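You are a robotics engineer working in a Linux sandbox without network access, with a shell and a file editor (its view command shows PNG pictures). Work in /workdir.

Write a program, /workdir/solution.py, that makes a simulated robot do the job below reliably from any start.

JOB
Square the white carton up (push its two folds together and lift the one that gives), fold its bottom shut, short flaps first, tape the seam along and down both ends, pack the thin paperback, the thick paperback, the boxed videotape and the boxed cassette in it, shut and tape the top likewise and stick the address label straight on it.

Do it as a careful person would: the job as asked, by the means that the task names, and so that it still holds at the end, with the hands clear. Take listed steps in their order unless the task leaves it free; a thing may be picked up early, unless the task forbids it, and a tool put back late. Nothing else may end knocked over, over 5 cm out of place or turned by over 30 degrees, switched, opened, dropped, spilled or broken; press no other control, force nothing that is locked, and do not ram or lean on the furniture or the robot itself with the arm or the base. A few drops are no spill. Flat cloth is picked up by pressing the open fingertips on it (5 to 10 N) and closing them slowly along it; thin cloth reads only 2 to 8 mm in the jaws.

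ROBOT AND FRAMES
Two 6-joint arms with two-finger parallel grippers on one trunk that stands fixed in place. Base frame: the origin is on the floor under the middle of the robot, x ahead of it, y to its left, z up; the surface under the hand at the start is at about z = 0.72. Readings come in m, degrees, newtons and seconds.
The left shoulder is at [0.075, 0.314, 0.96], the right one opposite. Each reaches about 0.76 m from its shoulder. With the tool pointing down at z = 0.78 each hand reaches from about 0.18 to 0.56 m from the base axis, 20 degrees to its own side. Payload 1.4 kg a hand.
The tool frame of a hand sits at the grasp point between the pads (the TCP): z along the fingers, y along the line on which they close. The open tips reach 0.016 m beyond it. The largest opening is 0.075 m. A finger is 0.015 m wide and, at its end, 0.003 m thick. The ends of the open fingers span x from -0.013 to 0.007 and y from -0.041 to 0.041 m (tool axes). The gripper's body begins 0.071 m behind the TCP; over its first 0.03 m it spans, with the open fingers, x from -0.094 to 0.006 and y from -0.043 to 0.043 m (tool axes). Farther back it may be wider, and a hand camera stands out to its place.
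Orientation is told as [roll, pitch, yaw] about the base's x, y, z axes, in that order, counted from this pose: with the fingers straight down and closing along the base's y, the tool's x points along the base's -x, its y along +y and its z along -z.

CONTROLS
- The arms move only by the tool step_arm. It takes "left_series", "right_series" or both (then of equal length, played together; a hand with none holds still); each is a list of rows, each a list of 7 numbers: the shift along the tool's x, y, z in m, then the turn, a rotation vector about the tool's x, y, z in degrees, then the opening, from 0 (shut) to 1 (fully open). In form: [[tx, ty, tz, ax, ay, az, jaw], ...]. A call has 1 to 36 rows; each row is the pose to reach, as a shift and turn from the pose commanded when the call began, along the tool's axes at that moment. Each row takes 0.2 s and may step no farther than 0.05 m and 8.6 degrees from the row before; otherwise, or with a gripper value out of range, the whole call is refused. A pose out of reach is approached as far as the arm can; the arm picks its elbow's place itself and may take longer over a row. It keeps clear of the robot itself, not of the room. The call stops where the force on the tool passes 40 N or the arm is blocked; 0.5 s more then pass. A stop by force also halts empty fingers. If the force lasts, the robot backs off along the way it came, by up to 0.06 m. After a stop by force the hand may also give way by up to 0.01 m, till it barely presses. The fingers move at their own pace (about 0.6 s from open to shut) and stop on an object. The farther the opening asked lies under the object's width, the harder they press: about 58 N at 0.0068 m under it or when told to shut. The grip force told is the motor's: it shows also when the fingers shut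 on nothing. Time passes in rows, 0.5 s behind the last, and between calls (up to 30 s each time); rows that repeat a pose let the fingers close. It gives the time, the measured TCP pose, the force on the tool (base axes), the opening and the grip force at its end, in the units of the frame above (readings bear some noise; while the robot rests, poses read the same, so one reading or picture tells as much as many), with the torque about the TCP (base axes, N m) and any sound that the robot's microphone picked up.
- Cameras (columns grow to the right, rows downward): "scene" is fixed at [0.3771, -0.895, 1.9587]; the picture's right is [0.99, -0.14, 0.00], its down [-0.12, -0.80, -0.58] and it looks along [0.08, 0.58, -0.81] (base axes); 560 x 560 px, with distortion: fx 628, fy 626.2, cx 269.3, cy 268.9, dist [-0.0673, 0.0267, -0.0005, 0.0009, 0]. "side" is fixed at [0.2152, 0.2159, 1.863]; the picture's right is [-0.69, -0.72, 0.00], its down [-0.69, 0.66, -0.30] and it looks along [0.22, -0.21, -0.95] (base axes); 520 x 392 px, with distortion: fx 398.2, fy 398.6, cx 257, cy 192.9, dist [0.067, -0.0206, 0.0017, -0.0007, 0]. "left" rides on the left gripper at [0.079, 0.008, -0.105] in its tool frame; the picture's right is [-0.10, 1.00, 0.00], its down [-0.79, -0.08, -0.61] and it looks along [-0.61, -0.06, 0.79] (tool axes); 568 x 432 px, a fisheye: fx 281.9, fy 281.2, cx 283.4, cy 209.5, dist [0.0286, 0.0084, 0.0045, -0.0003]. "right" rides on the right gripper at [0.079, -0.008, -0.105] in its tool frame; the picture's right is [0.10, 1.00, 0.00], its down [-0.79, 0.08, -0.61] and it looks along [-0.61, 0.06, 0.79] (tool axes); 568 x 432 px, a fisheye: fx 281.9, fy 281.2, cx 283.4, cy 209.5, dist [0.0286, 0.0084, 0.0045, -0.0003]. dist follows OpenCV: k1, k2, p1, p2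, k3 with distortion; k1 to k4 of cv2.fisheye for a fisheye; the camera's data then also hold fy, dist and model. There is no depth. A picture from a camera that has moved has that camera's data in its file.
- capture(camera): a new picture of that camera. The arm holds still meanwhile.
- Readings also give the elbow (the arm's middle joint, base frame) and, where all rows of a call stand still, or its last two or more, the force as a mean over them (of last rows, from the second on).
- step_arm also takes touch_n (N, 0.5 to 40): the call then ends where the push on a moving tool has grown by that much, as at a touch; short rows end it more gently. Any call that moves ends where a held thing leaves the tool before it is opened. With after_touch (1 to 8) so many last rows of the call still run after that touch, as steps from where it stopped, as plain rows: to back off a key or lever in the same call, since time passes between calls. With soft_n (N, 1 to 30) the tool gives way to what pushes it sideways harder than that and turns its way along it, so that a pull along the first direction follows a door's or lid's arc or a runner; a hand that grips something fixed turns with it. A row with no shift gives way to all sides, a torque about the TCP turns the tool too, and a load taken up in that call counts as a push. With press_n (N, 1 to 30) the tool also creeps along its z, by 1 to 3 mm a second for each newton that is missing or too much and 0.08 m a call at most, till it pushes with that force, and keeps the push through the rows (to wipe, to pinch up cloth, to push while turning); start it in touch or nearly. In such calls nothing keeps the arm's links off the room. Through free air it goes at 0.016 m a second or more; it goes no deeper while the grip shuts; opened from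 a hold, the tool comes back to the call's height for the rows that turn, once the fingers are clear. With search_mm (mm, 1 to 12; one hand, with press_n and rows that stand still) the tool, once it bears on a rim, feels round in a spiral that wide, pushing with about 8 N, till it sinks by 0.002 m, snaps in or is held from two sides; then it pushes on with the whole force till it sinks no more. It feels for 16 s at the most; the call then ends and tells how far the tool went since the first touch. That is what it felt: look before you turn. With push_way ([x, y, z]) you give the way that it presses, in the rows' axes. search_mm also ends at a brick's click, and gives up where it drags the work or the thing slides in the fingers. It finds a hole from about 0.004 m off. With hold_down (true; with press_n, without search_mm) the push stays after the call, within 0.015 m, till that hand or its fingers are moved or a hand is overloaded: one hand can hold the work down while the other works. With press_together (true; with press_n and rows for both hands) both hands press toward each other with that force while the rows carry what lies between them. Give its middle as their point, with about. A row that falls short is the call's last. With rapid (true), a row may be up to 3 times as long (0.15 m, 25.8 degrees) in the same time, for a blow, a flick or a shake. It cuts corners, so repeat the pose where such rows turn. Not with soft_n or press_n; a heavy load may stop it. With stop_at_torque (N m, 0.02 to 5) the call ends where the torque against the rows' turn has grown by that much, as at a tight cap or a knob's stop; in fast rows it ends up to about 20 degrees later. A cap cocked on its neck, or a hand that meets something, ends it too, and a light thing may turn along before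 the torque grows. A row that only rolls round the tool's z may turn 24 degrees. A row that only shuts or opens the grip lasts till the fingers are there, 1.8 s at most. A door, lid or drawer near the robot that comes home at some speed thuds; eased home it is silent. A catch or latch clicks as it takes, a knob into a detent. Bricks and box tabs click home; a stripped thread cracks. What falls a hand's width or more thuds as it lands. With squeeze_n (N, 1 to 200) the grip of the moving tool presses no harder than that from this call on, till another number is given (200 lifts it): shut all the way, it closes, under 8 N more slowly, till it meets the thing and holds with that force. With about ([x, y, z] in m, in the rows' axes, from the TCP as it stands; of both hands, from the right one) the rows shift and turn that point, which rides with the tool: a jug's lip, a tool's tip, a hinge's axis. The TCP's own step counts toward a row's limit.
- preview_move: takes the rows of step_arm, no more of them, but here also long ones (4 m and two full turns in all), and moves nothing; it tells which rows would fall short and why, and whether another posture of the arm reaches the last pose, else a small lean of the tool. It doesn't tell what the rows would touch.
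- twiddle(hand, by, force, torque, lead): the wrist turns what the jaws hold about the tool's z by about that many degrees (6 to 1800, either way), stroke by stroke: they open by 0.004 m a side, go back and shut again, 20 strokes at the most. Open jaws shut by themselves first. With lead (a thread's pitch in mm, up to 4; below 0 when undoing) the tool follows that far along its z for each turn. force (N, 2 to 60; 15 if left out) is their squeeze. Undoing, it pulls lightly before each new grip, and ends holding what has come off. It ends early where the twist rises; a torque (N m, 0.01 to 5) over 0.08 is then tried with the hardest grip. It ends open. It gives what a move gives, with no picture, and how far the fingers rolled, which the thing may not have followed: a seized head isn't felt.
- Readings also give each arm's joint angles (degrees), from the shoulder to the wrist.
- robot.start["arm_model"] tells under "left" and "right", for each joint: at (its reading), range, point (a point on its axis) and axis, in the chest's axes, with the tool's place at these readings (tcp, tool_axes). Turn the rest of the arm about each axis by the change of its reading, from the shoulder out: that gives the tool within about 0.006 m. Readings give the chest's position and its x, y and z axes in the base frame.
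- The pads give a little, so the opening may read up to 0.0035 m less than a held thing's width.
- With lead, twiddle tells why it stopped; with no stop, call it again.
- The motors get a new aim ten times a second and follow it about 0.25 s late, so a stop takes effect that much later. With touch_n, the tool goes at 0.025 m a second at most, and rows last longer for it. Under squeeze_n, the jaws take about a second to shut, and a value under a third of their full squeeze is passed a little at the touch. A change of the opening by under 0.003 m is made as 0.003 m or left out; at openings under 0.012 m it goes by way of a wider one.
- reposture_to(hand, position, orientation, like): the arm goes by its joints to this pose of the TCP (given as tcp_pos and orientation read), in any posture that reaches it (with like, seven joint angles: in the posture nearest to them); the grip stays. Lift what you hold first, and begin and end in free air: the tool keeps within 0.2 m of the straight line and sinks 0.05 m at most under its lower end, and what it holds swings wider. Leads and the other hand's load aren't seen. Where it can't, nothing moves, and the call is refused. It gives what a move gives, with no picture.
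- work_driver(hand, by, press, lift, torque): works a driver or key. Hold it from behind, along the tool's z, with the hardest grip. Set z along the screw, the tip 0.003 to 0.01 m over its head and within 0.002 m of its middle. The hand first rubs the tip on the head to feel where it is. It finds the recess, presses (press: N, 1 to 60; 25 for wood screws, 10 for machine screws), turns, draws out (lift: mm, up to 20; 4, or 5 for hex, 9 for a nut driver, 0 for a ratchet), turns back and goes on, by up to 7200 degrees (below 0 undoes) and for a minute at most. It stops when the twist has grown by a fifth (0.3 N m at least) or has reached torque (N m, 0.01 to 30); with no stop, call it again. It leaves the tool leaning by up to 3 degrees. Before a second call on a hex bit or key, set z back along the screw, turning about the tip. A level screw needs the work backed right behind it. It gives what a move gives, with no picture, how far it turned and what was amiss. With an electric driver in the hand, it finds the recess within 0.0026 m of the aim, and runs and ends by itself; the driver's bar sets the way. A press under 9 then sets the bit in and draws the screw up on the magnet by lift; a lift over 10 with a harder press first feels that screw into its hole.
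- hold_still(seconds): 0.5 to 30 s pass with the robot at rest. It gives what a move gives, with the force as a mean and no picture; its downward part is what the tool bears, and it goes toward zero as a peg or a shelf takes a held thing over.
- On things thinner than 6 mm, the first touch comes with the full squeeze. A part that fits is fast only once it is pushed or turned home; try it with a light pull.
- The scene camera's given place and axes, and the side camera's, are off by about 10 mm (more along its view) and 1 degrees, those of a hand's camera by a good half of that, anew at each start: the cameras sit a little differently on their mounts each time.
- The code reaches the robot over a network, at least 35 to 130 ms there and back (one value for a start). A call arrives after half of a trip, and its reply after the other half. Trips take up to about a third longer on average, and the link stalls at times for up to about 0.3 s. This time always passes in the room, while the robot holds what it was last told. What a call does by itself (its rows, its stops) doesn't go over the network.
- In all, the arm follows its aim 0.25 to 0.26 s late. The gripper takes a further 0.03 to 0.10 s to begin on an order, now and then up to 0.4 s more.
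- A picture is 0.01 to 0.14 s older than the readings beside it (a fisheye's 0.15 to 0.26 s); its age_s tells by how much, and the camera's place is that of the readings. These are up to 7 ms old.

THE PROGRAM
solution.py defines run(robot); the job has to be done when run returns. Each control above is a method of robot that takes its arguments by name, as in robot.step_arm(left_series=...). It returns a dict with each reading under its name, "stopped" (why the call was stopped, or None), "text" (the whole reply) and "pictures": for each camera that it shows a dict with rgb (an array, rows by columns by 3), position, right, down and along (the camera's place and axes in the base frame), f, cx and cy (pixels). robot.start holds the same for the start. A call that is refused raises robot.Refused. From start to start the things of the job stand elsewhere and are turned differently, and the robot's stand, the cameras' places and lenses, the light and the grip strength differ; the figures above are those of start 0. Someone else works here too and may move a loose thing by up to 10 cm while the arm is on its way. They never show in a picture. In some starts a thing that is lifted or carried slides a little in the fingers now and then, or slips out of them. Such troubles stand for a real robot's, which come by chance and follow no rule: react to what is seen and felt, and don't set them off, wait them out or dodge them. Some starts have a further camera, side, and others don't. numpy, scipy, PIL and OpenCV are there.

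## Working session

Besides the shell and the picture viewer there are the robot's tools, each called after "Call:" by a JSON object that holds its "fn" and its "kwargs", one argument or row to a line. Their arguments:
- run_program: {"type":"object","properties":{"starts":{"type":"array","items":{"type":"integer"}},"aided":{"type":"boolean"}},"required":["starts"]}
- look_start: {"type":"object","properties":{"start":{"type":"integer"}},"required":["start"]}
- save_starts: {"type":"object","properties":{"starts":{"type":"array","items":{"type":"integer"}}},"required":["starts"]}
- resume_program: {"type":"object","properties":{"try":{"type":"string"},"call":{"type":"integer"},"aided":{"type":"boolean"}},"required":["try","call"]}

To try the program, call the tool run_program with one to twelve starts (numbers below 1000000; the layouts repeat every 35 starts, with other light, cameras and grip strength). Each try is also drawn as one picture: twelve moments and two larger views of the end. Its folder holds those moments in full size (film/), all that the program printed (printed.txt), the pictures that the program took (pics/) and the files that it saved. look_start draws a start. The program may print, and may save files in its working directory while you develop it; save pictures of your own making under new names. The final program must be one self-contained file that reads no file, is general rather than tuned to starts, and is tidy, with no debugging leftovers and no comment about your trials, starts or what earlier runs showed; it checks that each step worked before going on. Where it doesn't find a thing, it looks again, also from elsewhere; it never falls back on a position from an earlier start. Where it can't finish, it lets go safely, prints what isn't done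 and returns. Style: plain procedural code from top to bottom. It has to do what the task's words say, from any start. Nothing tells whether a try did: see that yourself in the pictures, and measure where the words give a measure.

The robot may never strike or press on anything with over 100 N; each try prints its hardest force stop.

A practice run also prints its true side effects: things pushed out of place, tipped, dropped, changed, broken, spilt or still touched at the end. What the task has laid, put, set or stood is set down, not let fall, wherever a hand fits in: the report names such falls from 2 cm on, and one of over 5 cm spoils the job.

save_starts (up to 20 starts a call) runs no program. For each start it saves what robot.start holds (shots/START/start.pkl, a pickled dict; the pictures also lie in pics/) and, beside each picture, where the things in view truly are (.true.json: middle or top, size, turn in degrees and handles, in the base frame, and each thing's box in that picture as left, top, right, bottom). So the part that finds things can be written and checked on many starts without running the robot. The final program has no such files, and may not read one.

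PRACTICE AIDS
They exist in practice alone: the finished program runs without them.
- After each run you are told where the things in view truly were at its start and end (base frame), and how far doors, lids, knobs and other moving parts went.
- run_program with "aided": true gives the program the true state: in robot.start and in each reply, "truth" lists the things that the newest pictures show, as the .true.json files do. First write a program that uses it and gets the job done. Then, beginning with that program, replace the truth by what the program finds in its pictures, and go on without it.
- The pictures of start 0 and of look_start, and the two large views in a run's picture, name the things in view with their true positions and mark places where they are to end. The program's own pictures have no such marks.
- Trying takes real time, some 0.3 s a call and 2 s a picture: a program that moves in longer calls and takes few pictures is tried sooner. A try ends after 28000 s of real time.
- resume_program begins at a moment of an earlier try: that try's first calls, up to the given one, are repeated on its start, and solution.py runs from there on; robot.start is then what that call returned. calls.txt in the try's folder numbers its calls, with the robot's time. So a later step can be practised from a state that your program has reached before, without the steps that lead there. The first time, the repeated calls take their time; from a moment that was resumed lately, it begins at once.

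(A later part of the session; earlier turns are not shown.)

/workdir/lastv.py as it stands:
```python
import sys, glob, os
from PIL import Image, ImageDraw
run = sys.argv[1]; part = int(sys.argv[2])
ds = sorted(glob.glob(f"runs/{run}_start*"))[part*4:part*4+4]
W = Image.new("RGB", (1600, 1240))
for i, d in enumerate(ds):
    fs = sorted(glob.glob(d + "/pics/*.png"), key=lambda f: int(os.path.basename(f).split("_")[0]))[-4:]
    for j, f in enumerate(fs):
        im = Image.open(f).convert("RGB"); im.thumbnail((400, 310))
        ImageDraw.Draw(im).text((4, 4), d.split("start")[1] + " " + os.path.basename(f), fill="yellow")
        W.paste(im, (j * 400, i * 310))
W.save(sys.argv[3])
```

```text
truly, at the start (base frame, m): white carton middle [0.455, 0.063, 0.722], turned -75.0 degrees; thin paperback middle [0.329, 0.349, 0.782], turned -15.0 degrees; white carton inside top [0.4, 0.049, 0.798], turned -75.0 degrees; thick paperback middle [0.383, 0.335, 0.783], turned -15.0 degrees; boxed videotape middle [0.44, 0.319, 0.78], turned -15.0 degrees; boxed cassette middle [0.491, 0.305, 0.763], turned -15.0 degrees; address label middle [0.394, -0.455, 0.803], turned -89.0 degrees; label feeder middle [0.42, -0.455, 0.765], turned -89.0 degrees; order rack middle [0.41, 0.327, 0.735], turned -15.0 degrees; white carton left bottom flap middle [0.352, 0.072, 0.728], turned to 0.0 degrees (shut 90.0, open 0.0); taping board middle [0.458, -0.386, 0.724], turned -89.0 degrees; blue tape gun middle [0.455, -0.312, 0.757], turned 3.0 degrees; white carton left wall middle [0.446, 0.097, 0.728], turned to 2.0 degrees (shut 90.0, open 0.0); white carton front bottom flap middle [0.357, 0.037, 0.722], turned to 0.0 degrees (shut 90.0, open 0.0); white carton left top flap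 middle [0.54, 0.123, 0.728], turned to 0.0 degrees (shut 90.0, open 0.0); white carton front top flap middle [0.553, 0.09, 0.722], turned to 0.0 degrees (shut 90.0, open 0.0)
truly, at the end (base frame, m): white carton middle [0.486, -0.027, 0.785], turned -93.0 degrees; address label middle [0.39, -0.024, 0.85], turned -3.0 degrees; white carton right top flap middle [0.406, -0.097, 0.844], turned to 89.9 degrees (shut 90.0, open 0.0); white carton back top flap middle [0.371, -0.022, 0.848], turned to 90.2 degrees (shut 90.0, open 0.0); white carton left top flap middle [0.413, 0.05, 0.844], turned to 89.9 degrees (shut 90.0, open 0.0); white carton right wall middle [0.404, -0.135, 0.785], turned to 89.9 degrees (shut 90.0, open 0.0); white carton left wall middle [0.415, 0.088, 0.785], turned to 89.9 degrees (shut 90.0, open 0.0); white carton front top flap middle [0.448, -0.025, 0.848], turned to 90.2 degrees (shut 90.0, open 0.0); white carton back wall middle [0.333, -0.02, 0.785], turned to 90.1 degrees (shut 90.0, open 0.0); blue tape gun middle [0.454, -0.314, 0.757], turned 2.0 degrees; order rack middle [0.41, 0.327, 0.735], turned -15.0 degrees; label feeder middle [0.42, -0.455, 0.765], turned -89.0 degrees; taping board middle [0.458, -0.386, 0.724], turned -89.0 degrees
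truly, parts that move: white carton left bottom flap turns from 90 (shut) to 0 (open) degrees: 0 at the start, 0 to 104.5 on the way, 89.7 at the end; white carton left wall turns from 90 (shut) to 0 (open) degrees: 2 at the start, 2 to 135 on the way, 89.9 at the end; white carton front bottom flap turns from 90 (shut) to 0 (open) degrees: 0 at the start, -1.5 to 90.3 on the way, 90 at the end; white carton left top flap turns from 90 (shut) to 0 (open) degrees: 0 at the start, 0 to 94 on the way, 89.9 at the end; white carton front top flap turns from 90 (shut) to 0 (open) degrees: 0 at the start, -22.2 to 90.3 on the way, 90.2 at the end; white carton right bottom flap turns from 90 (shut) to 0 (open) degrees: -0 at the start, -0.6 to 128.3 on the way, 89.7 at the end; white carton back bottom flap turns from 90 (shut) to 0 (open) degrees: 0 at the start, -12 to 90.3 on the way, 90 at the end; white carton back wall turns from 90 (shut) to 0 (open) degrees: 178 at the start, 45 to 178 on the way, 90.1 at the end
The carton is packed, taped and labelled.

start 488007: the program ran to its end; ended at 1195 s after 762 calls; force stops 0; side effects: none; picture: runs/149_start488007/film.png
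truly, at the start (base frame, m): white carton middle [0.395, 0.095, 0.722], turned -90.0 degrees; thin paperback middle [0.354, 0.474, 0.782], turned -88.0 degrees; white carton inside top [0.337, 0.095, 0.798], turned -90.0 degrees; thick paperback middle [0.356, 0.418, 0.783], turned -88.0 degrees; boxed videotape middle [0.358, 0.358, 0.78], turned -88.0 degrees; boxed cassette middle [0.361, 0.305, 0.763], turned -88.0 degrees; address label middle [0.345, -0.398, 0.803], turned -90.0 degrees; white carton back bottom flap middle [0.293, -0.055, 0.731], turned to 0.0 degrees (shut 90.0, open 0.0); white carton back wall middle [0.394, -0.055, 0.731], turned to 178.0 degrees (shut 90.0, open 0.0); white carton front bottom flap middle [0.293, 0.095, 0.722], turned to 0.0 degrees (shut 90.0, open 0.0); white carton left bottom flap middle [0.297, 0.13, 0.728], turned to 0.0 degrees (shut 90.0, open 0.0); order rack middle [0.357, 0.39, 0.735], turned -88.0 degrees; white carton left wall middle [0.395, 0.13, 0.728], turned to 2.0 degrees (shut 90.0, open 0.0); white carton back top flap middle [0.496, -0.055, 0.731], turned to 0.0 degrees (shut 90.0, open 0.0); white carton right top flap middle [0.492, -0.09, 0.724], turned to -0.0 degrees (shut 90.0, open 0.0); white carton front top flap middle [0.496, 0.095, 0.722], turned to 0.0 degrees (shut 90.0, open 0.0)
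truly, at the end (base frame, m): white carton middle [0.493, -0.031, 0.785], turned -94.0 degrees; address label middle [0.394, -0.02, 0.85], turned -5.0 degrees; white carton right top flap middle [0.411, -0.099, 0.844], turned to 89.8 degrees (shut 90.0, open 0.0); white carton left top flap middle [0.421, 0.048, 0.844], turned to 89.8 degrees (shut 90.0, open 0.0); white carton back top flap middle [0.377, -0.023, 0.848], turned to 90.1 degrees (shut 90.0, open 0.0); white carton right wall middle [0.408, -0.137, 0.785], turned to 89.9 degrees (shut 90.0, open 0.0); white carton left wall middle [0.424, 0.086, 0.785], turned to 89.9 degrees (shut 90.0, open 0.0); white carton front top flap middle [0.455, -0.029, 0.848], turned to 90.1 degrees (shut 90.0, open 0.0); blue tape gun middle [0.41, -0.259, 0.757], turned 1.0 degrees; white carton back wall middle [0.339, -0.02, 0.785], turned to 90.1 degrees (shut 90.0, open 0.0); label feeder middle [0.371, -0.398, 0.765], turned -90.0 degrees; taping board middle [0.41, -0.33, 0.724], turned -90.0 degrees; order rack middle [0.357, 0.39, 0.735], turned -88.0 degrees
truly, parts that move: white carton back bottom flap turns from 90 (shut) to 0 (open) degrees: 0 at the start, -19.7 to 90.3 on the way, 89.9 at the end; white carton back wall turns from 90 (shut) to 0 (open) degrees: 178 at the start, 45 to 178 on the way, 90.1 at the end; white carton front bottom flap turns from 90 (shut) to 0 (open) degrees: 0 at the start, -3.9 to 90.3 on the way, 90.1 at the end; white carton left bottom flap turns from 90 (shut) to 0 (open) degrees: 0 at the start, -1.6 to 103.8 on the way, 89.7 at the end; white carton left wall turns from 90 (shut) to 0 (open) degrees: 2 at the start, 2 to 135 on the way, 89.9 at the end; white carton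 back top flap turns from 90 (shut) to 0 (open) degrees: 0 at the start, -1.9 to 90.3 on the way, 90.1 at the end; white carton right top flap turns from 90 (shut) to 0 (open) degrees: -0 at the start, -4.1 to 94.1 on the way, 89.8 at the end; white carton front top flap turns from 90 (shut) to 0 (open) degrees: 0 at the start, -12.7 to 90.3 on the way, 90.1 at the end
The carton is packed, taped and labelled.

start 499008: the program ran to its end; ended at 1267 s after 787 calls; force stops 0; side effects: none; picture: runs/149_start499008/film.png
truly, at the start (base frame, m): white carton middle [0.506, 0.174, 0.722], turned -64.0 degrees; thin paperback middle [0.318, 0.458, 0.782], turned -13.0 degrees; white carton inside top [0.455, 0.149, 0.798], turned -64.0 degrees; thick paperback middle [0.373, 0.445, 0.783], turned -13.0 degrees; boxed videotape middle [0.431, 0.432, 0.78], turned -13.0 degrees; boxed cassette middle [0.482, 0.419, 0.763], turned -13.0 degrees; address label middle [0.424, -0.37, 0.803], turned -88.0 degrees; white carton front bottom flap middle [0.415, 0.13, 0.722], turned to 0.0 degrees (shut 90.0, open 0.0); white carton left bottom flap middle [0.403, 0.164, 0.728], turned to 0.0 degrees (shut 90.0, open 0.0); white carton back bottom flap middle [0.48, -0.005, 0.731], turned to 0.0 degrees (shut 90.0, open 0.0); order rack middle [0.4, 0.439, 0.735], turned -13.0 degrees; white carton left wall middle [0.491, 0.206, 0.728], turned to 2.0 degrees (shut 90.0, open 0.0); white carton back wall middle [0.571, 0.039, 0.731], turned to 178.0 degrees (shut 90.0, open 0.0); blue tape gun middle [0.482, -0.226, 0.757], turned 4.0 degrees
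truly, at the end (base frame, m): white carton middle [0.498, -0.02, 0.785], turned -92.0 degrees; address label middle [0.401, -0.016, 0.85], turned -2.0 degrees; white carton right top flap middle [0.418, -0.091, 0.844], turned to 89.9 degrees (shut 90.0, open 0.0); white carton left top flap middle [0.424, 0.056, 0.844], turned to 89.9 degrees (shut 90.0, open 0.0); white carton back top flap middle [0.382, -0.016, 0.848], turned to 90.2 degrees (shut 90.0, open 0.0); white carton right wall middle [0.417, -0.129, 0.785], turned to 89.9 degrees (shut 90.0, open 0.0); white carton left wall middle [0.425, 0.094, 0.785], turned to 89.9 degrees (shut 90.0, open 0.0); white carton front top flap middle [0.46, -0.019, 0.848], turned to 90.1 degrees (shut 90.0, open 0.0); white carton back wall middle [0.344, -0.015, 0.785], turned to 90.1 degrees (shut 90.0, open 0.0); blue tape gun middle [0.482, -0.228, 0.757], turned 3.0 degrees; label feeder middle [0.45, -0.369, 0.765], turned -88.0 degrees; taping board middle [0.486, -0.3, 0.724], turned -88.0 degrees; order rack middle [0.4, 0.439, 0.735], turned -13.0 degrees
truly, parts that move: white carton front bottom flap turns from 90 (shut) to 0 (open) degrees: 0 at the start, -5.4 to 90.3 on the way, 90.1 at the end; white carton left bottom flap turns from 90 (shut) to 0 (open) degrees: 0 at the start, 0 to 103.6 on the way, 89.7 at the end; white carton back bottom flap turns from 90 (shut) to 0 (open) degrees: 0 at the start, -10.8 to 90.3 on the way, 89.9 at the end; white carton left wall turns from 90 (shut) to 0 (open) degrees: 2 at the start, 2 to 135 on the way, 89.9 at the end; white carton back wall turns from 90 (shut) to 0 (open) degrees: 178 at the start, 45 to 178 on the way, 90.1 at the end; white carton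 right bottom flap turns from 90 (shut) to 0 (open) degrees: -0 at the start, -0 to 118 on the way, 89.7 at the end; white carton left top flap turns from 90 (shut) to 0 (open) degrees: 0 at the start, 0 to 94 on the way, 89.9 at the end; white carton front top flap turns from 90 (shut) to 0 (open) degrees: 0 at the start, -14.3 to 90.3 on the way, 90.1 at the end
The carton is packed, taped and labelled.

start 510009: the program ran to its end; ended at 1377 s after 885 calls; force stops 1, the hardest at 50 N; side effects: none; picture: runs/149_start510009/film.png
truly, at the start (base frame, m): white carton middle [0.514, 0.162, 0.722], turned -71.0 degrees; thin paperback middle [0.615, 0.389, 0.782], turned 113.0 degrees; white carton inside top [0.46, 0.144, 0.798], turned -71.0 degrees; thick paperback middle [0.593, 0.44, 0.783], turned 113.0 degrees; boxed videotape middle [0.57, 0.495, 0.78], turned 113.0 degrees; boxed cassette middle [0.549, 0.544, 0.763], turned 113.0 degrees; address label middle [0.455, -0.408, 0.803], turned -88.0 degrees; white carton back bottom flap middle [0.466, -0.013, 0.731], turned to 0.0 degrees (shut 90.0, open 0.0); white carton front bottom flap middle [0.418, 0.13, 0.722], turned to 0.0 degrees (shut 90.0, open 0.0); white carton left bottom flap middle [0.411, 0.164, 0.728], turned to 0.0 degrees (shut 90.0, open 0.0); white carton back wall middle [0.562, 0.02, 0.731], turned to 178.0 degrees (shut 90.0, open 0.0); white carton left wall middle [0.503, 0.195, 0.728], turned to 2.0 degrees (shut 90.0, open 0.0); blue tape gun middle [0.515, -0.264, 0.757], turned 4.0 degrees
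truly, at the end (base frame, m): white carton middle [0.514, -0.033, 0.785], turned -96.0 degrees; address label middle [0.419, -0.027, 0.85], turned -7.0 degrees; white carton right top flap middle [0.43, -0.099, 0.844], turned to 89.9 degrees (shut 90.0, open 0.0); white carton back top flap middle [0.399, -0.022, 0.848], turned to 90.2 degrees (shut 90.0, open 0.0); white carton left top flap middle [0.445, 0.048, 0.844], turned to 89.9 degrees (shut 90.0, open 0.0); white carton right wall middle [0.426, -0.137, 0.785], turned to 90.0 degrees (shut 90.0, open 0.0); white carton left wall middle [0.449, 0.086, 0.785], turned to 90.0 degrees (shut 90.0, open 0.0); white carton back wall middle [0.361, -0.018, 0.785], turned to 90.0 degrees (shut 90.0, open 0.0); white carton front top flap middle [0.476, -0.03, 0.848], turned to 90.1 degrees (shut 90.0, open 0.0); blue tape gun middle [0.521, -0.268, 0.757], turned 3.0 degrees; label feeder middle [0.481, -0.407, 0.765], turned -88.0 degrees; taping board middle [0.518, -0.338, 0.724], turned -88.0 degrees
truly, parts that move: white carton back bottom flap turns from 90 (shut) to 0 (open) degrees: 0 at the start, -12.9 to 90.3 on the way, 90 at the end; white carton front bottom flap turns from 90 (shut) to 0 (open) degrees: 0 at the start, -4.7 to 90.3 on the way, 90.1 at the end; white carton left bottom flap turns from 90 (shut) to 0 (open) degrees: 0 at the start, 0 to 107.4 on the way, 89.7 at the end; white carton back wall turns from 90 (shut) to 0 (open) degrees: 178 at the start, 45 to 178 on the way, 90 at the end; white carton left wall turns from 90 (shut) to 0 (open) degrees: 2 at the start, 2 to 135 on the way, 90 at the end; white carton right bottom flap turns from 90 (shut) to 0 (open) degrees: -0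 at the start, -1.4 to 120.9 on the way, 89.7 at the end; white carton left top flap turns from 90 (shut) to 0 (open) degrees: 0 at the start, 0 to 94.1 on the way, 89.9 at the end; white carton front top flap turns from 90 (shut) to 0 (open) degrees: 0 at the start, -11 to 90.3 on the way, 90.1 at the end
The carton is packed, taped and labelled.

start 521010: the program ran to its end; ended at 1130 s after 723 calls; force stops 0; side effects: none; picture: runs/149_start521010/film.png
truly, at the start (base frame, m): white carton middle [0.461, 0.038, 0.722], turned -67.0 degrees; thin paperback middle [0.429, 0.401, 0.782], turned -59.0 degrees; white carton inside top [0.409, 0.016, 0.798], turned -67.0 degrees; thick paperback middle [0.457, 0.353, 0.783], turned -59.0 degrees; boxed videotape middle [0.488, 0.302, 0.78], turned -59.0 degrees; boxed cassette middle [0.515, 0.257, 0.763], turned -59.0 degrees; address label middle [0.405, -0.487, 0.803], turned -84.0 degrees; white carton left bottom flap middle [0.358, 0.032, 0.728], turned to 0.0 degrees (shut 90.0, open 0.0); white carton front bottom flap middle [0.368, -0.002, 0.722], turned to 0.0 degrees (shut 90.0, open 0.0); white carton back bottom flap middle [0.428, -0.14, 0.731], turned to 0.0 degrees (shut 90.0, open 0.0); white carton right bottom flap middle [0.445, -0.17, 0.724], turned to -0.0 degrees (shut 90.0, open 0.0); white carton left wall middle [0.447, 0.071, 0.728], turned to 2.0 degrees (shut 90.0, open 0.0); white carton back wall middle [0.521, -0.099, 0.731], turned to 178.0 degrees (shut 90.0, open 0.0); white carton right wall middle [0.535, -0.132, 0.724], turned to 2.0 degrees (shut 90.0, open 0.0); order rack middle [0.472, 0.329, 0.735], turned -59.0 degrees; white carton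 left top flap middle [0.537, 0.109, 0.728], turned to 0.0 degrees (shut 90.0, open 0.0)
truly, at the end (base frame, m): white carton middle [0.495, -0.025, 0.785], turned -94.0 degrees; address label middle [0.396, -0.021, 0.85], turned -4.0 degrees; white carton right top flap middle [0.413, -0.093, 0.844], turned to 89.8 degrees (shut 90.0, open 0.0); white carton left top flap middle [0.424, 0.054, 0.844], turned to 89.8 degrees (shut 90.0, open 0.0); white carton back top flap middle [0.379, -0.018, 0.848], turned to 90.1 degrees (shut 90.0, open 0.0); white carton right wall middle [0.41, -0.131, 0.785], turned to 89.5 degrees (shut 90.0, open 0.0); white carton left wall middle [0.426, 0.092, 0.785], turned to 89.5 degrees (shut 90.0, open 0.0); white carton front top flap middle [0.457, -0.022, 0.848], turned to 90.1 degrees (shut 90.0, open 0.0); white carton back wall middle [0.341, -0.015, 0.785], turned to 90.5 degrees (shut 90.0, open 0.0); blue tape gun middle [0.451, -0.341, 0.757], turned 7.0 degrees; order rack middle [0.472, 0.329, 0.735], turned -59.0 degrees; taping board middle [0.463, -0.413, 0.724], turned -84.0 degrees; label feeder middle [0.431, -0.484, 0.765], turned -84.0 degrees
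truly, parts that move: white carton left bottom flap turns from 90 (shut) to 0 (open) degrees: 0 at the start, 0 to 103.8 on the way, 89.7 at the end; white carton front bottom flap turns from 90 (shut) to 0 (open) degrees: 0 at the start, -2.5 to 90.3 on the way, 90.1 at the end; white carton back bottom flap turns from 90 (shut) to 0 (open) degrees: 0 at the start, -11.2 to 90.3 on the way, 90 at the end; white carton right bottom flap turns from 90 (shut) to 0 (open) degrees: -0 at the start, -0 to 117.8 on the way, 89.7 at the end; white carton left wall turns from 90 (shut) to 0 (open) degrees: 2 at the start, 2 to 135.1 on the way, 89.5 at the end; white carton back wall turns from 90 (shut) to 0 (open) degrees: 178 at the start, 45 to 178 on the way, 90.5 at the end; white carton right wall turns from 90 (shut) to 0 (open) degrees: 2 at the start, 2 to 135.1 on the way, 89.5 at the end; white carton left top flap turns from 90 (shut) to 0 (open) degrees: 0 at the start, 0 to 94.1 on the way, 89.8 at the end
The carton is packed, taped and labelled.

start 532011: the program ran to its end; ended at 1106 s after 710 calls; force stops 0; side effects: none; picture: runs/149_start532011/film.png
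truly, at the start (base frame, m): white carton middle [0.448, 0.067, 0.722], turned -54.0 degrees; thin paperback middle [0.423, 0.429, 0.782], turned -76.0 degrees; white carton inside top [0.402, 0.034, 0.798], turned -54.0 degrees; thick paperback middle [0.436, 0.375, 0.783], turned -76.0 degrees; boxed videotape middle [0.451, 0.317, 0.78], turned -76.0 degrees; boxed cassette middle [0.463, 0.265, 0.763], turned -76.0 degrees; address label middle [0.436, -0.452, 0.803], turned -84.0 degrees; white carton left bottom flap middle [0.349, 0.038, 0.728], turned to 0.0 degrees (shut 90.0, open 0.0); white carton front bottom flap middle [0.366, 0.007, 0.722], turned to 0.0 degrees (shut 90.0, open 0.0); white carton back bottom flap middle [0.455, -0.113, 0.731], turned to 0.0 degrees (shut 90.0, open 0.0); white carton left wall middle [0.427, 0.096, 0.728], turned to 2.0 degrees (shut 90.0, open 0.0); white carton back wall middle [0.537, -0.053, 0.731], turned to 178.0 degrees (shut 90.0, open 0.0); order rack middle [0.443, 0.347, 0.735], turned -76.0 degrees; blue tape gun middle [0.484, -0.304, 0.757], turned 8.0 degrees; white carton left top flap middle [0.505, 0.154, 0.728], turned to 0.0 degrees (shut 90.0, open 0.0); white carton front top flap middle [0.529, 0.128, 0.722], turned to 0.0 degrees (shut 90.0, open 0.0)
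truly, at the end (base frame, m): white carton middle [0.501, -0.041, 0.785], turned -95.0 degrees; address label middle [0.408, -0.032, 0.85], turned -5.0 degrees; white carton right top flap middle [0.417, -0.108, 0.844], turned to 89.9 degrees (shut 90.0, open 0.0); white carton back top flap middle [0.386, -0.031, 0.848], turned to 90.2 degrees (shut 90.0, open 0.0); white carton right wall middle [0.414, -0.146, 0.785], turned to 89.6 degrees (shut 90.0, open 0.0); white carton left top flap middle [0.431, 0.039, 0.844], turned to 89.9 degrees (shut 90.0, open 0.0); white carton left wall middle [0.434, 0.077, 0.785], turned to 89.6 degrees (shut 90.0, open 0.0); white carton front top flap middle [0.463, -0.038, 0.848], turned to 90.1 degrees (shut 90.0, open 0.0); white carton back wall middle [0.348, -0.028, 0.785], turned to 90.4 degrees (shut 90.0, open 0.0); blue tape gun middle [0.482, -0.309, 0.757], turned 6.0 degrees; order rack middle [0.443, 0.347, 0.735], turned -76.0 degrees; label feeder middle [0.462, -0.449, 0.765], turned -84.0 degrees; taping board middle [0.494, -0.377, 0.724], turned -84.0 degrees
truly, parts that move: white carton left bottom flap turns from 90 (shut) to 0 (open) degrees: 0 at the start, -0.7 to 103.7 on the way, 89.7 at the end; white carton front bottom flap turns from 90 (shut) to 0 (open) degrees: 0 at the start, -3.6 to 90.3 on the way, 90.1 at the end; white carton back bottom flap turns from 90 (shut) to 0 (open) degrees: 0 at the start, -13 to 90.3 on the way, 90 at the end; white carton left wall turns from 90 (shut) to 0 (open) degrees: 2 at the start, 2 to 135 on the way, 89.6 at the end; white carton back wall turns from 90 (shut) to 0 (open) degrees: 178 at the start, 45 to 178 on the way, 90.4 at the end; white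 carton left top flap turns from 90 (shut) to 0 (open) degrees: 0 at the start, 0 to 94.1 on the way, 89.9 at the end; white carton front top flap turns from 90 (shut) to 0 (open) degrees: 0 at the start, -12.9 to 90.3 on the way, 90.1 at the end; white carton right bottom flap turns from 90 (shut) to 0 (open) degrees: -0 at the start, -0.2 to 119.7 on the way, 89.7 at the end
The carton is packed, taped and labelled.
```

```bash
cd /workdir; cmp solution.py tidy_149.py && cmp solution.py runs/149_start532011/solution.py && echo final-in-place; for p in 0 1 2; do python3 lastv.py 149 $p v/l$p.png; done
```

```text
final-in-place
```

View /workdir/v/l0.png

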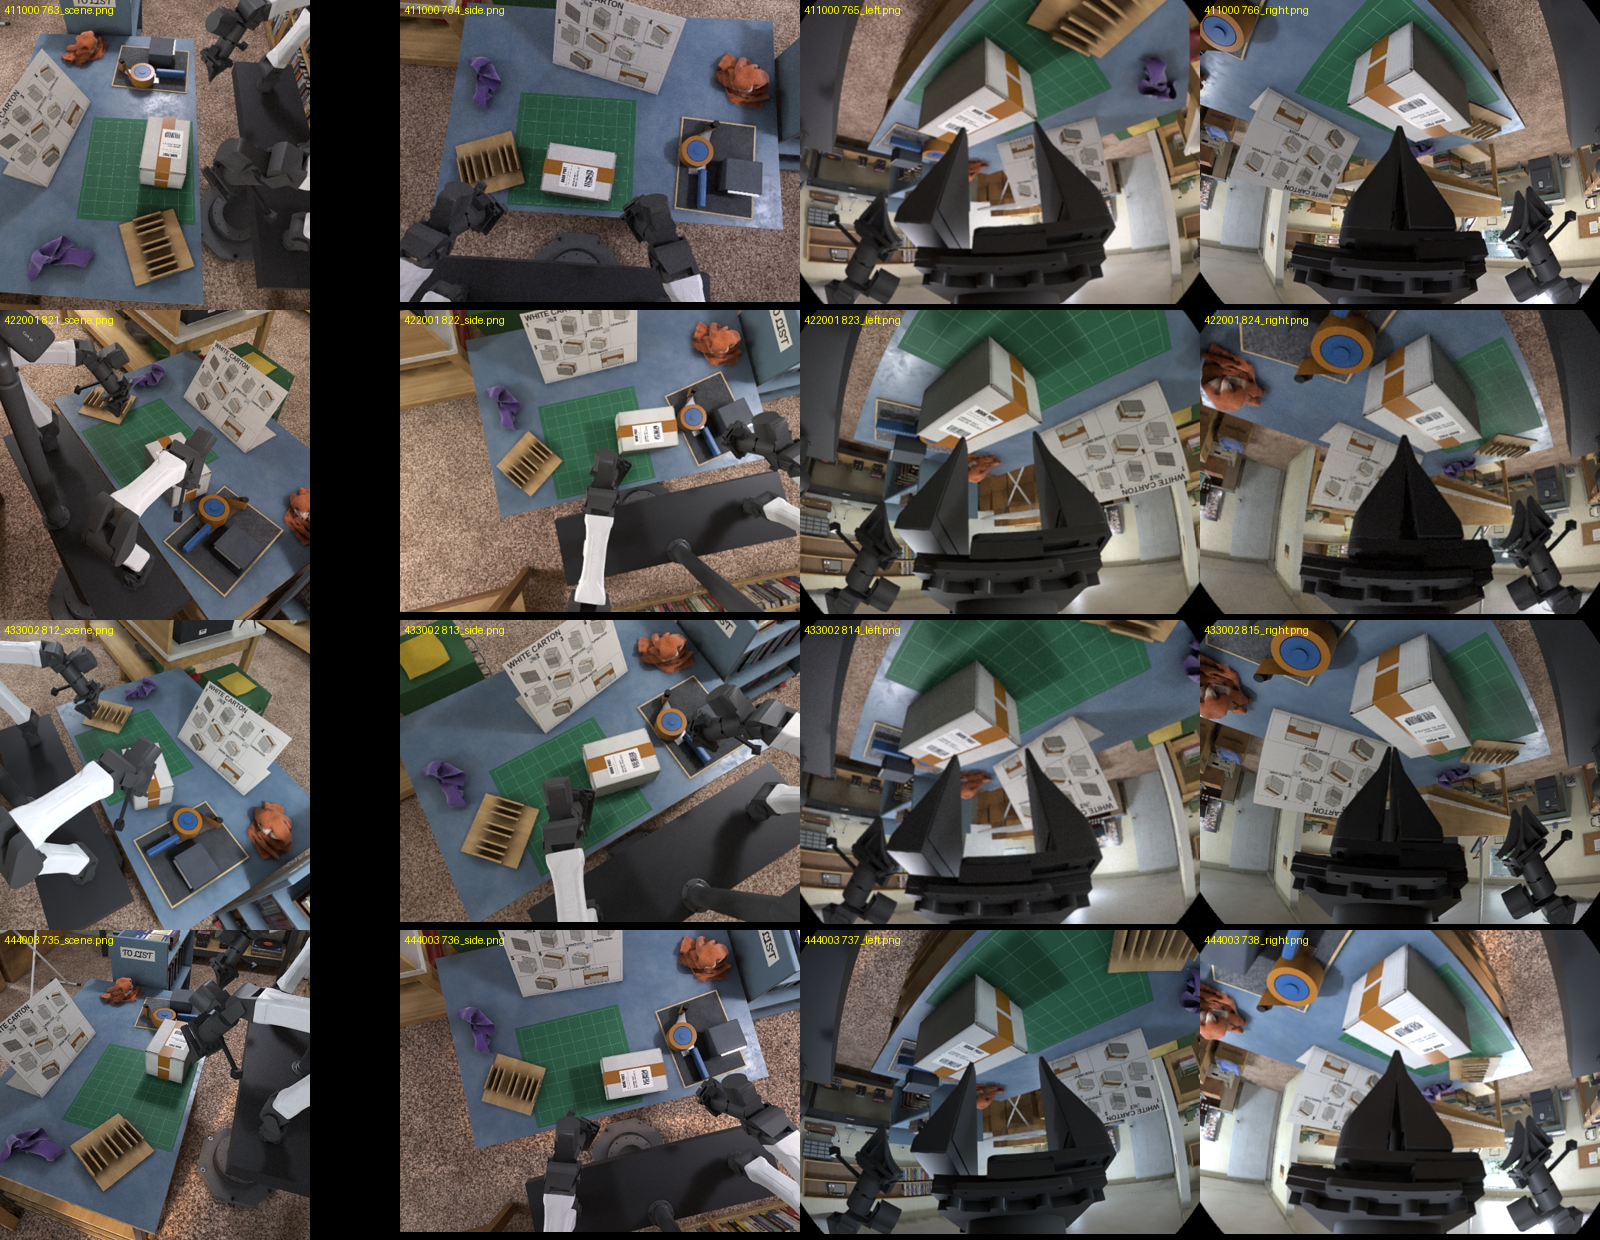

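View /workdir/v/l1.png

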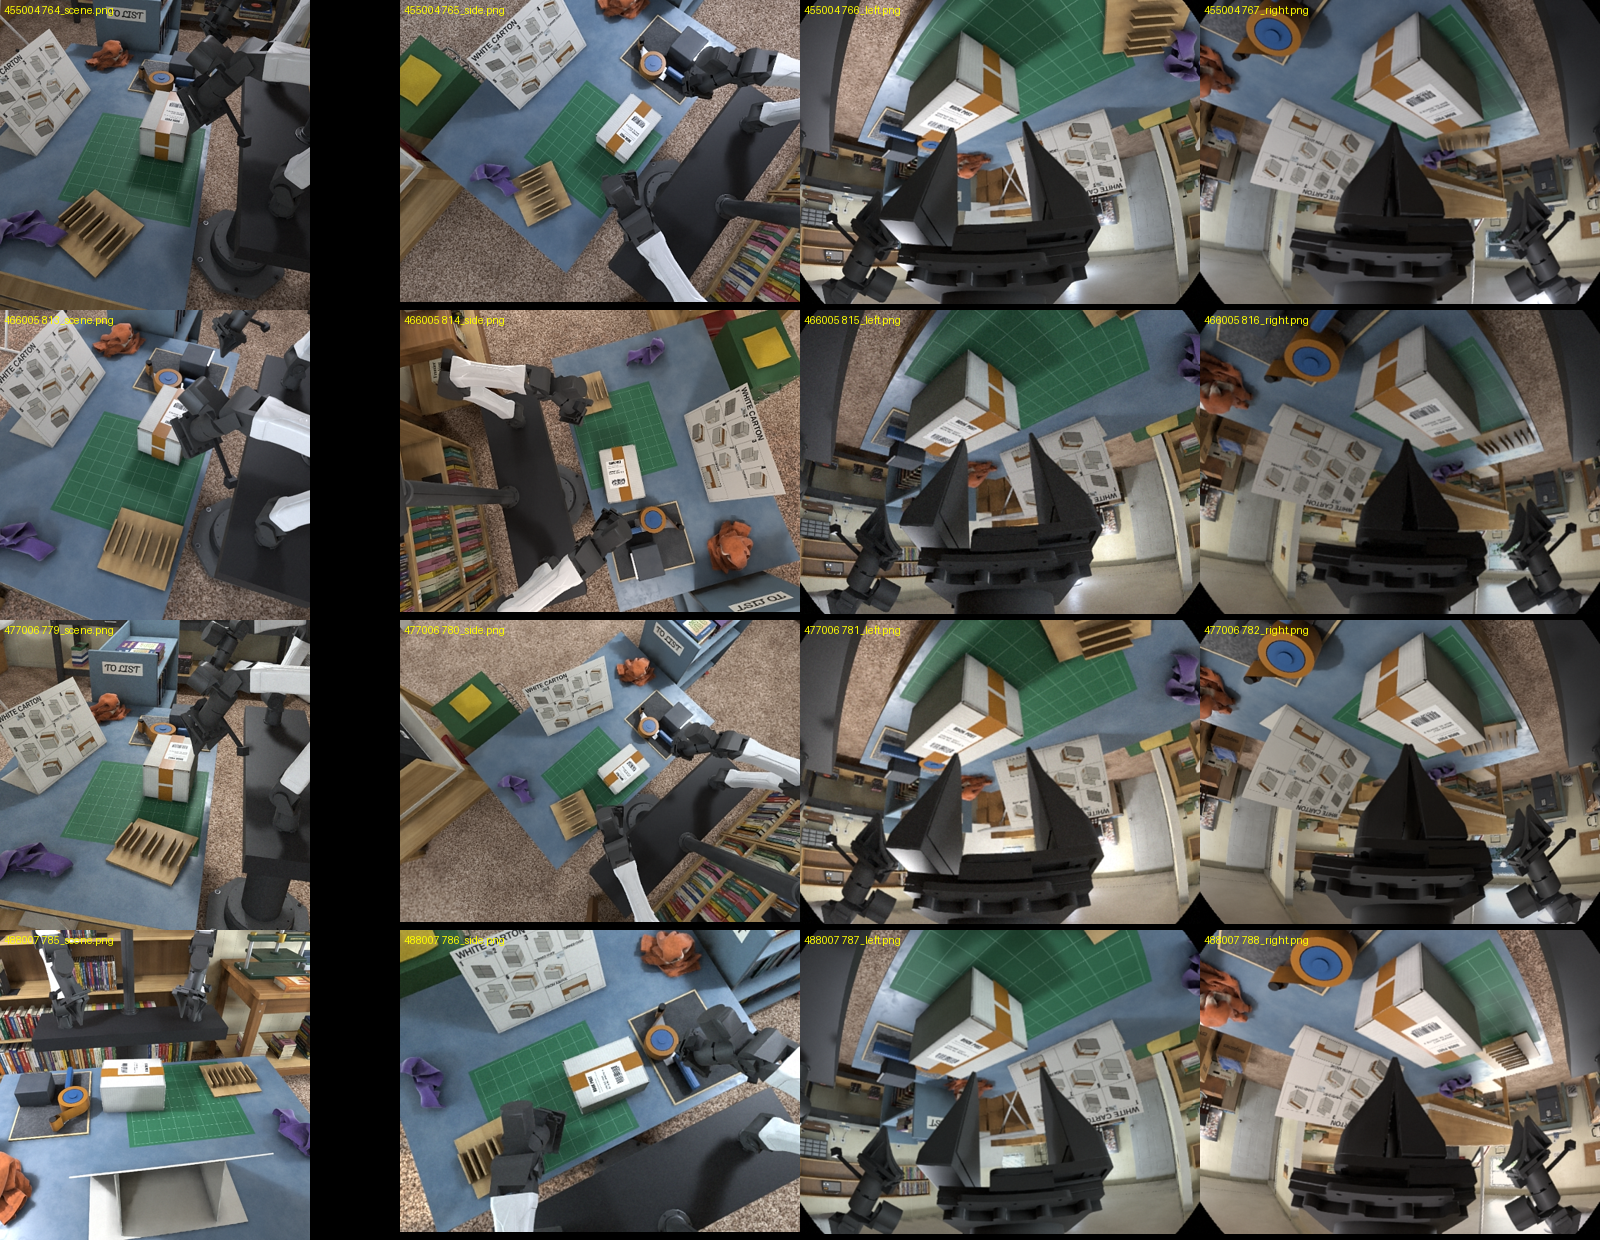

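View /workdir/v/l2.png

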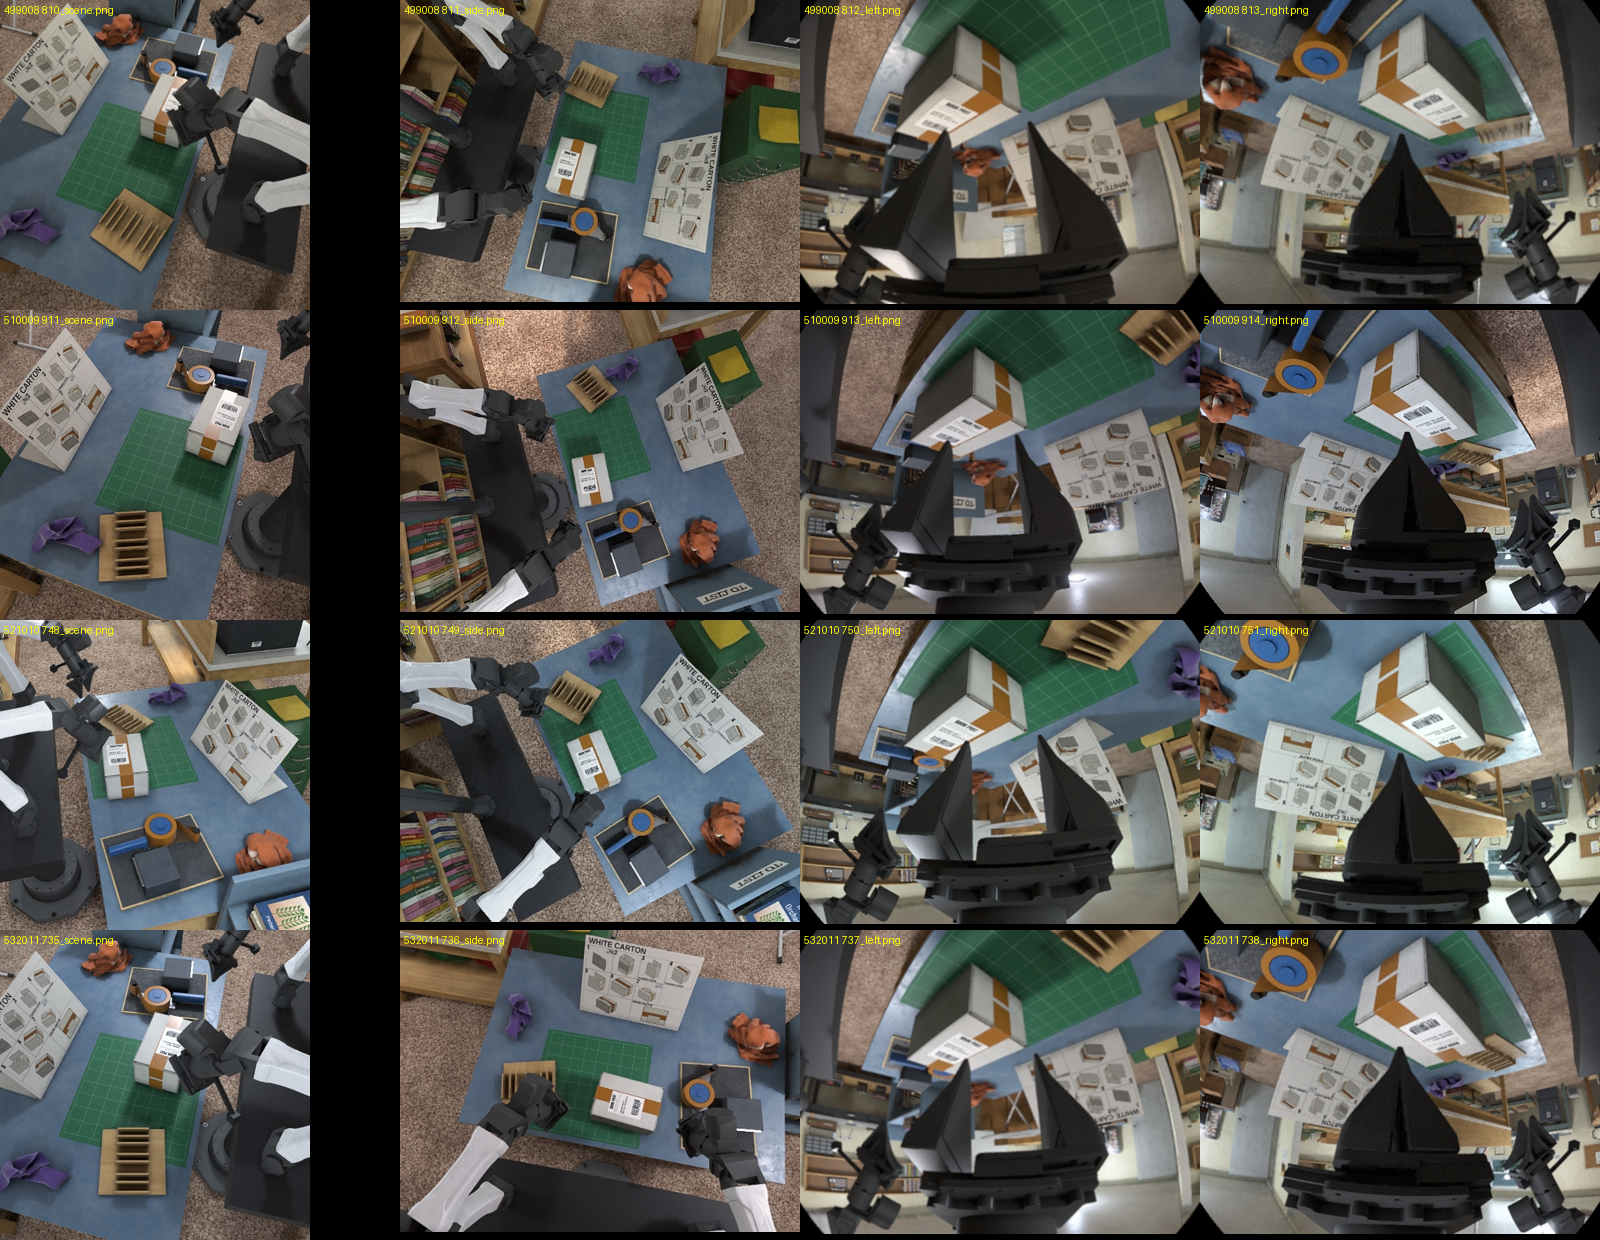

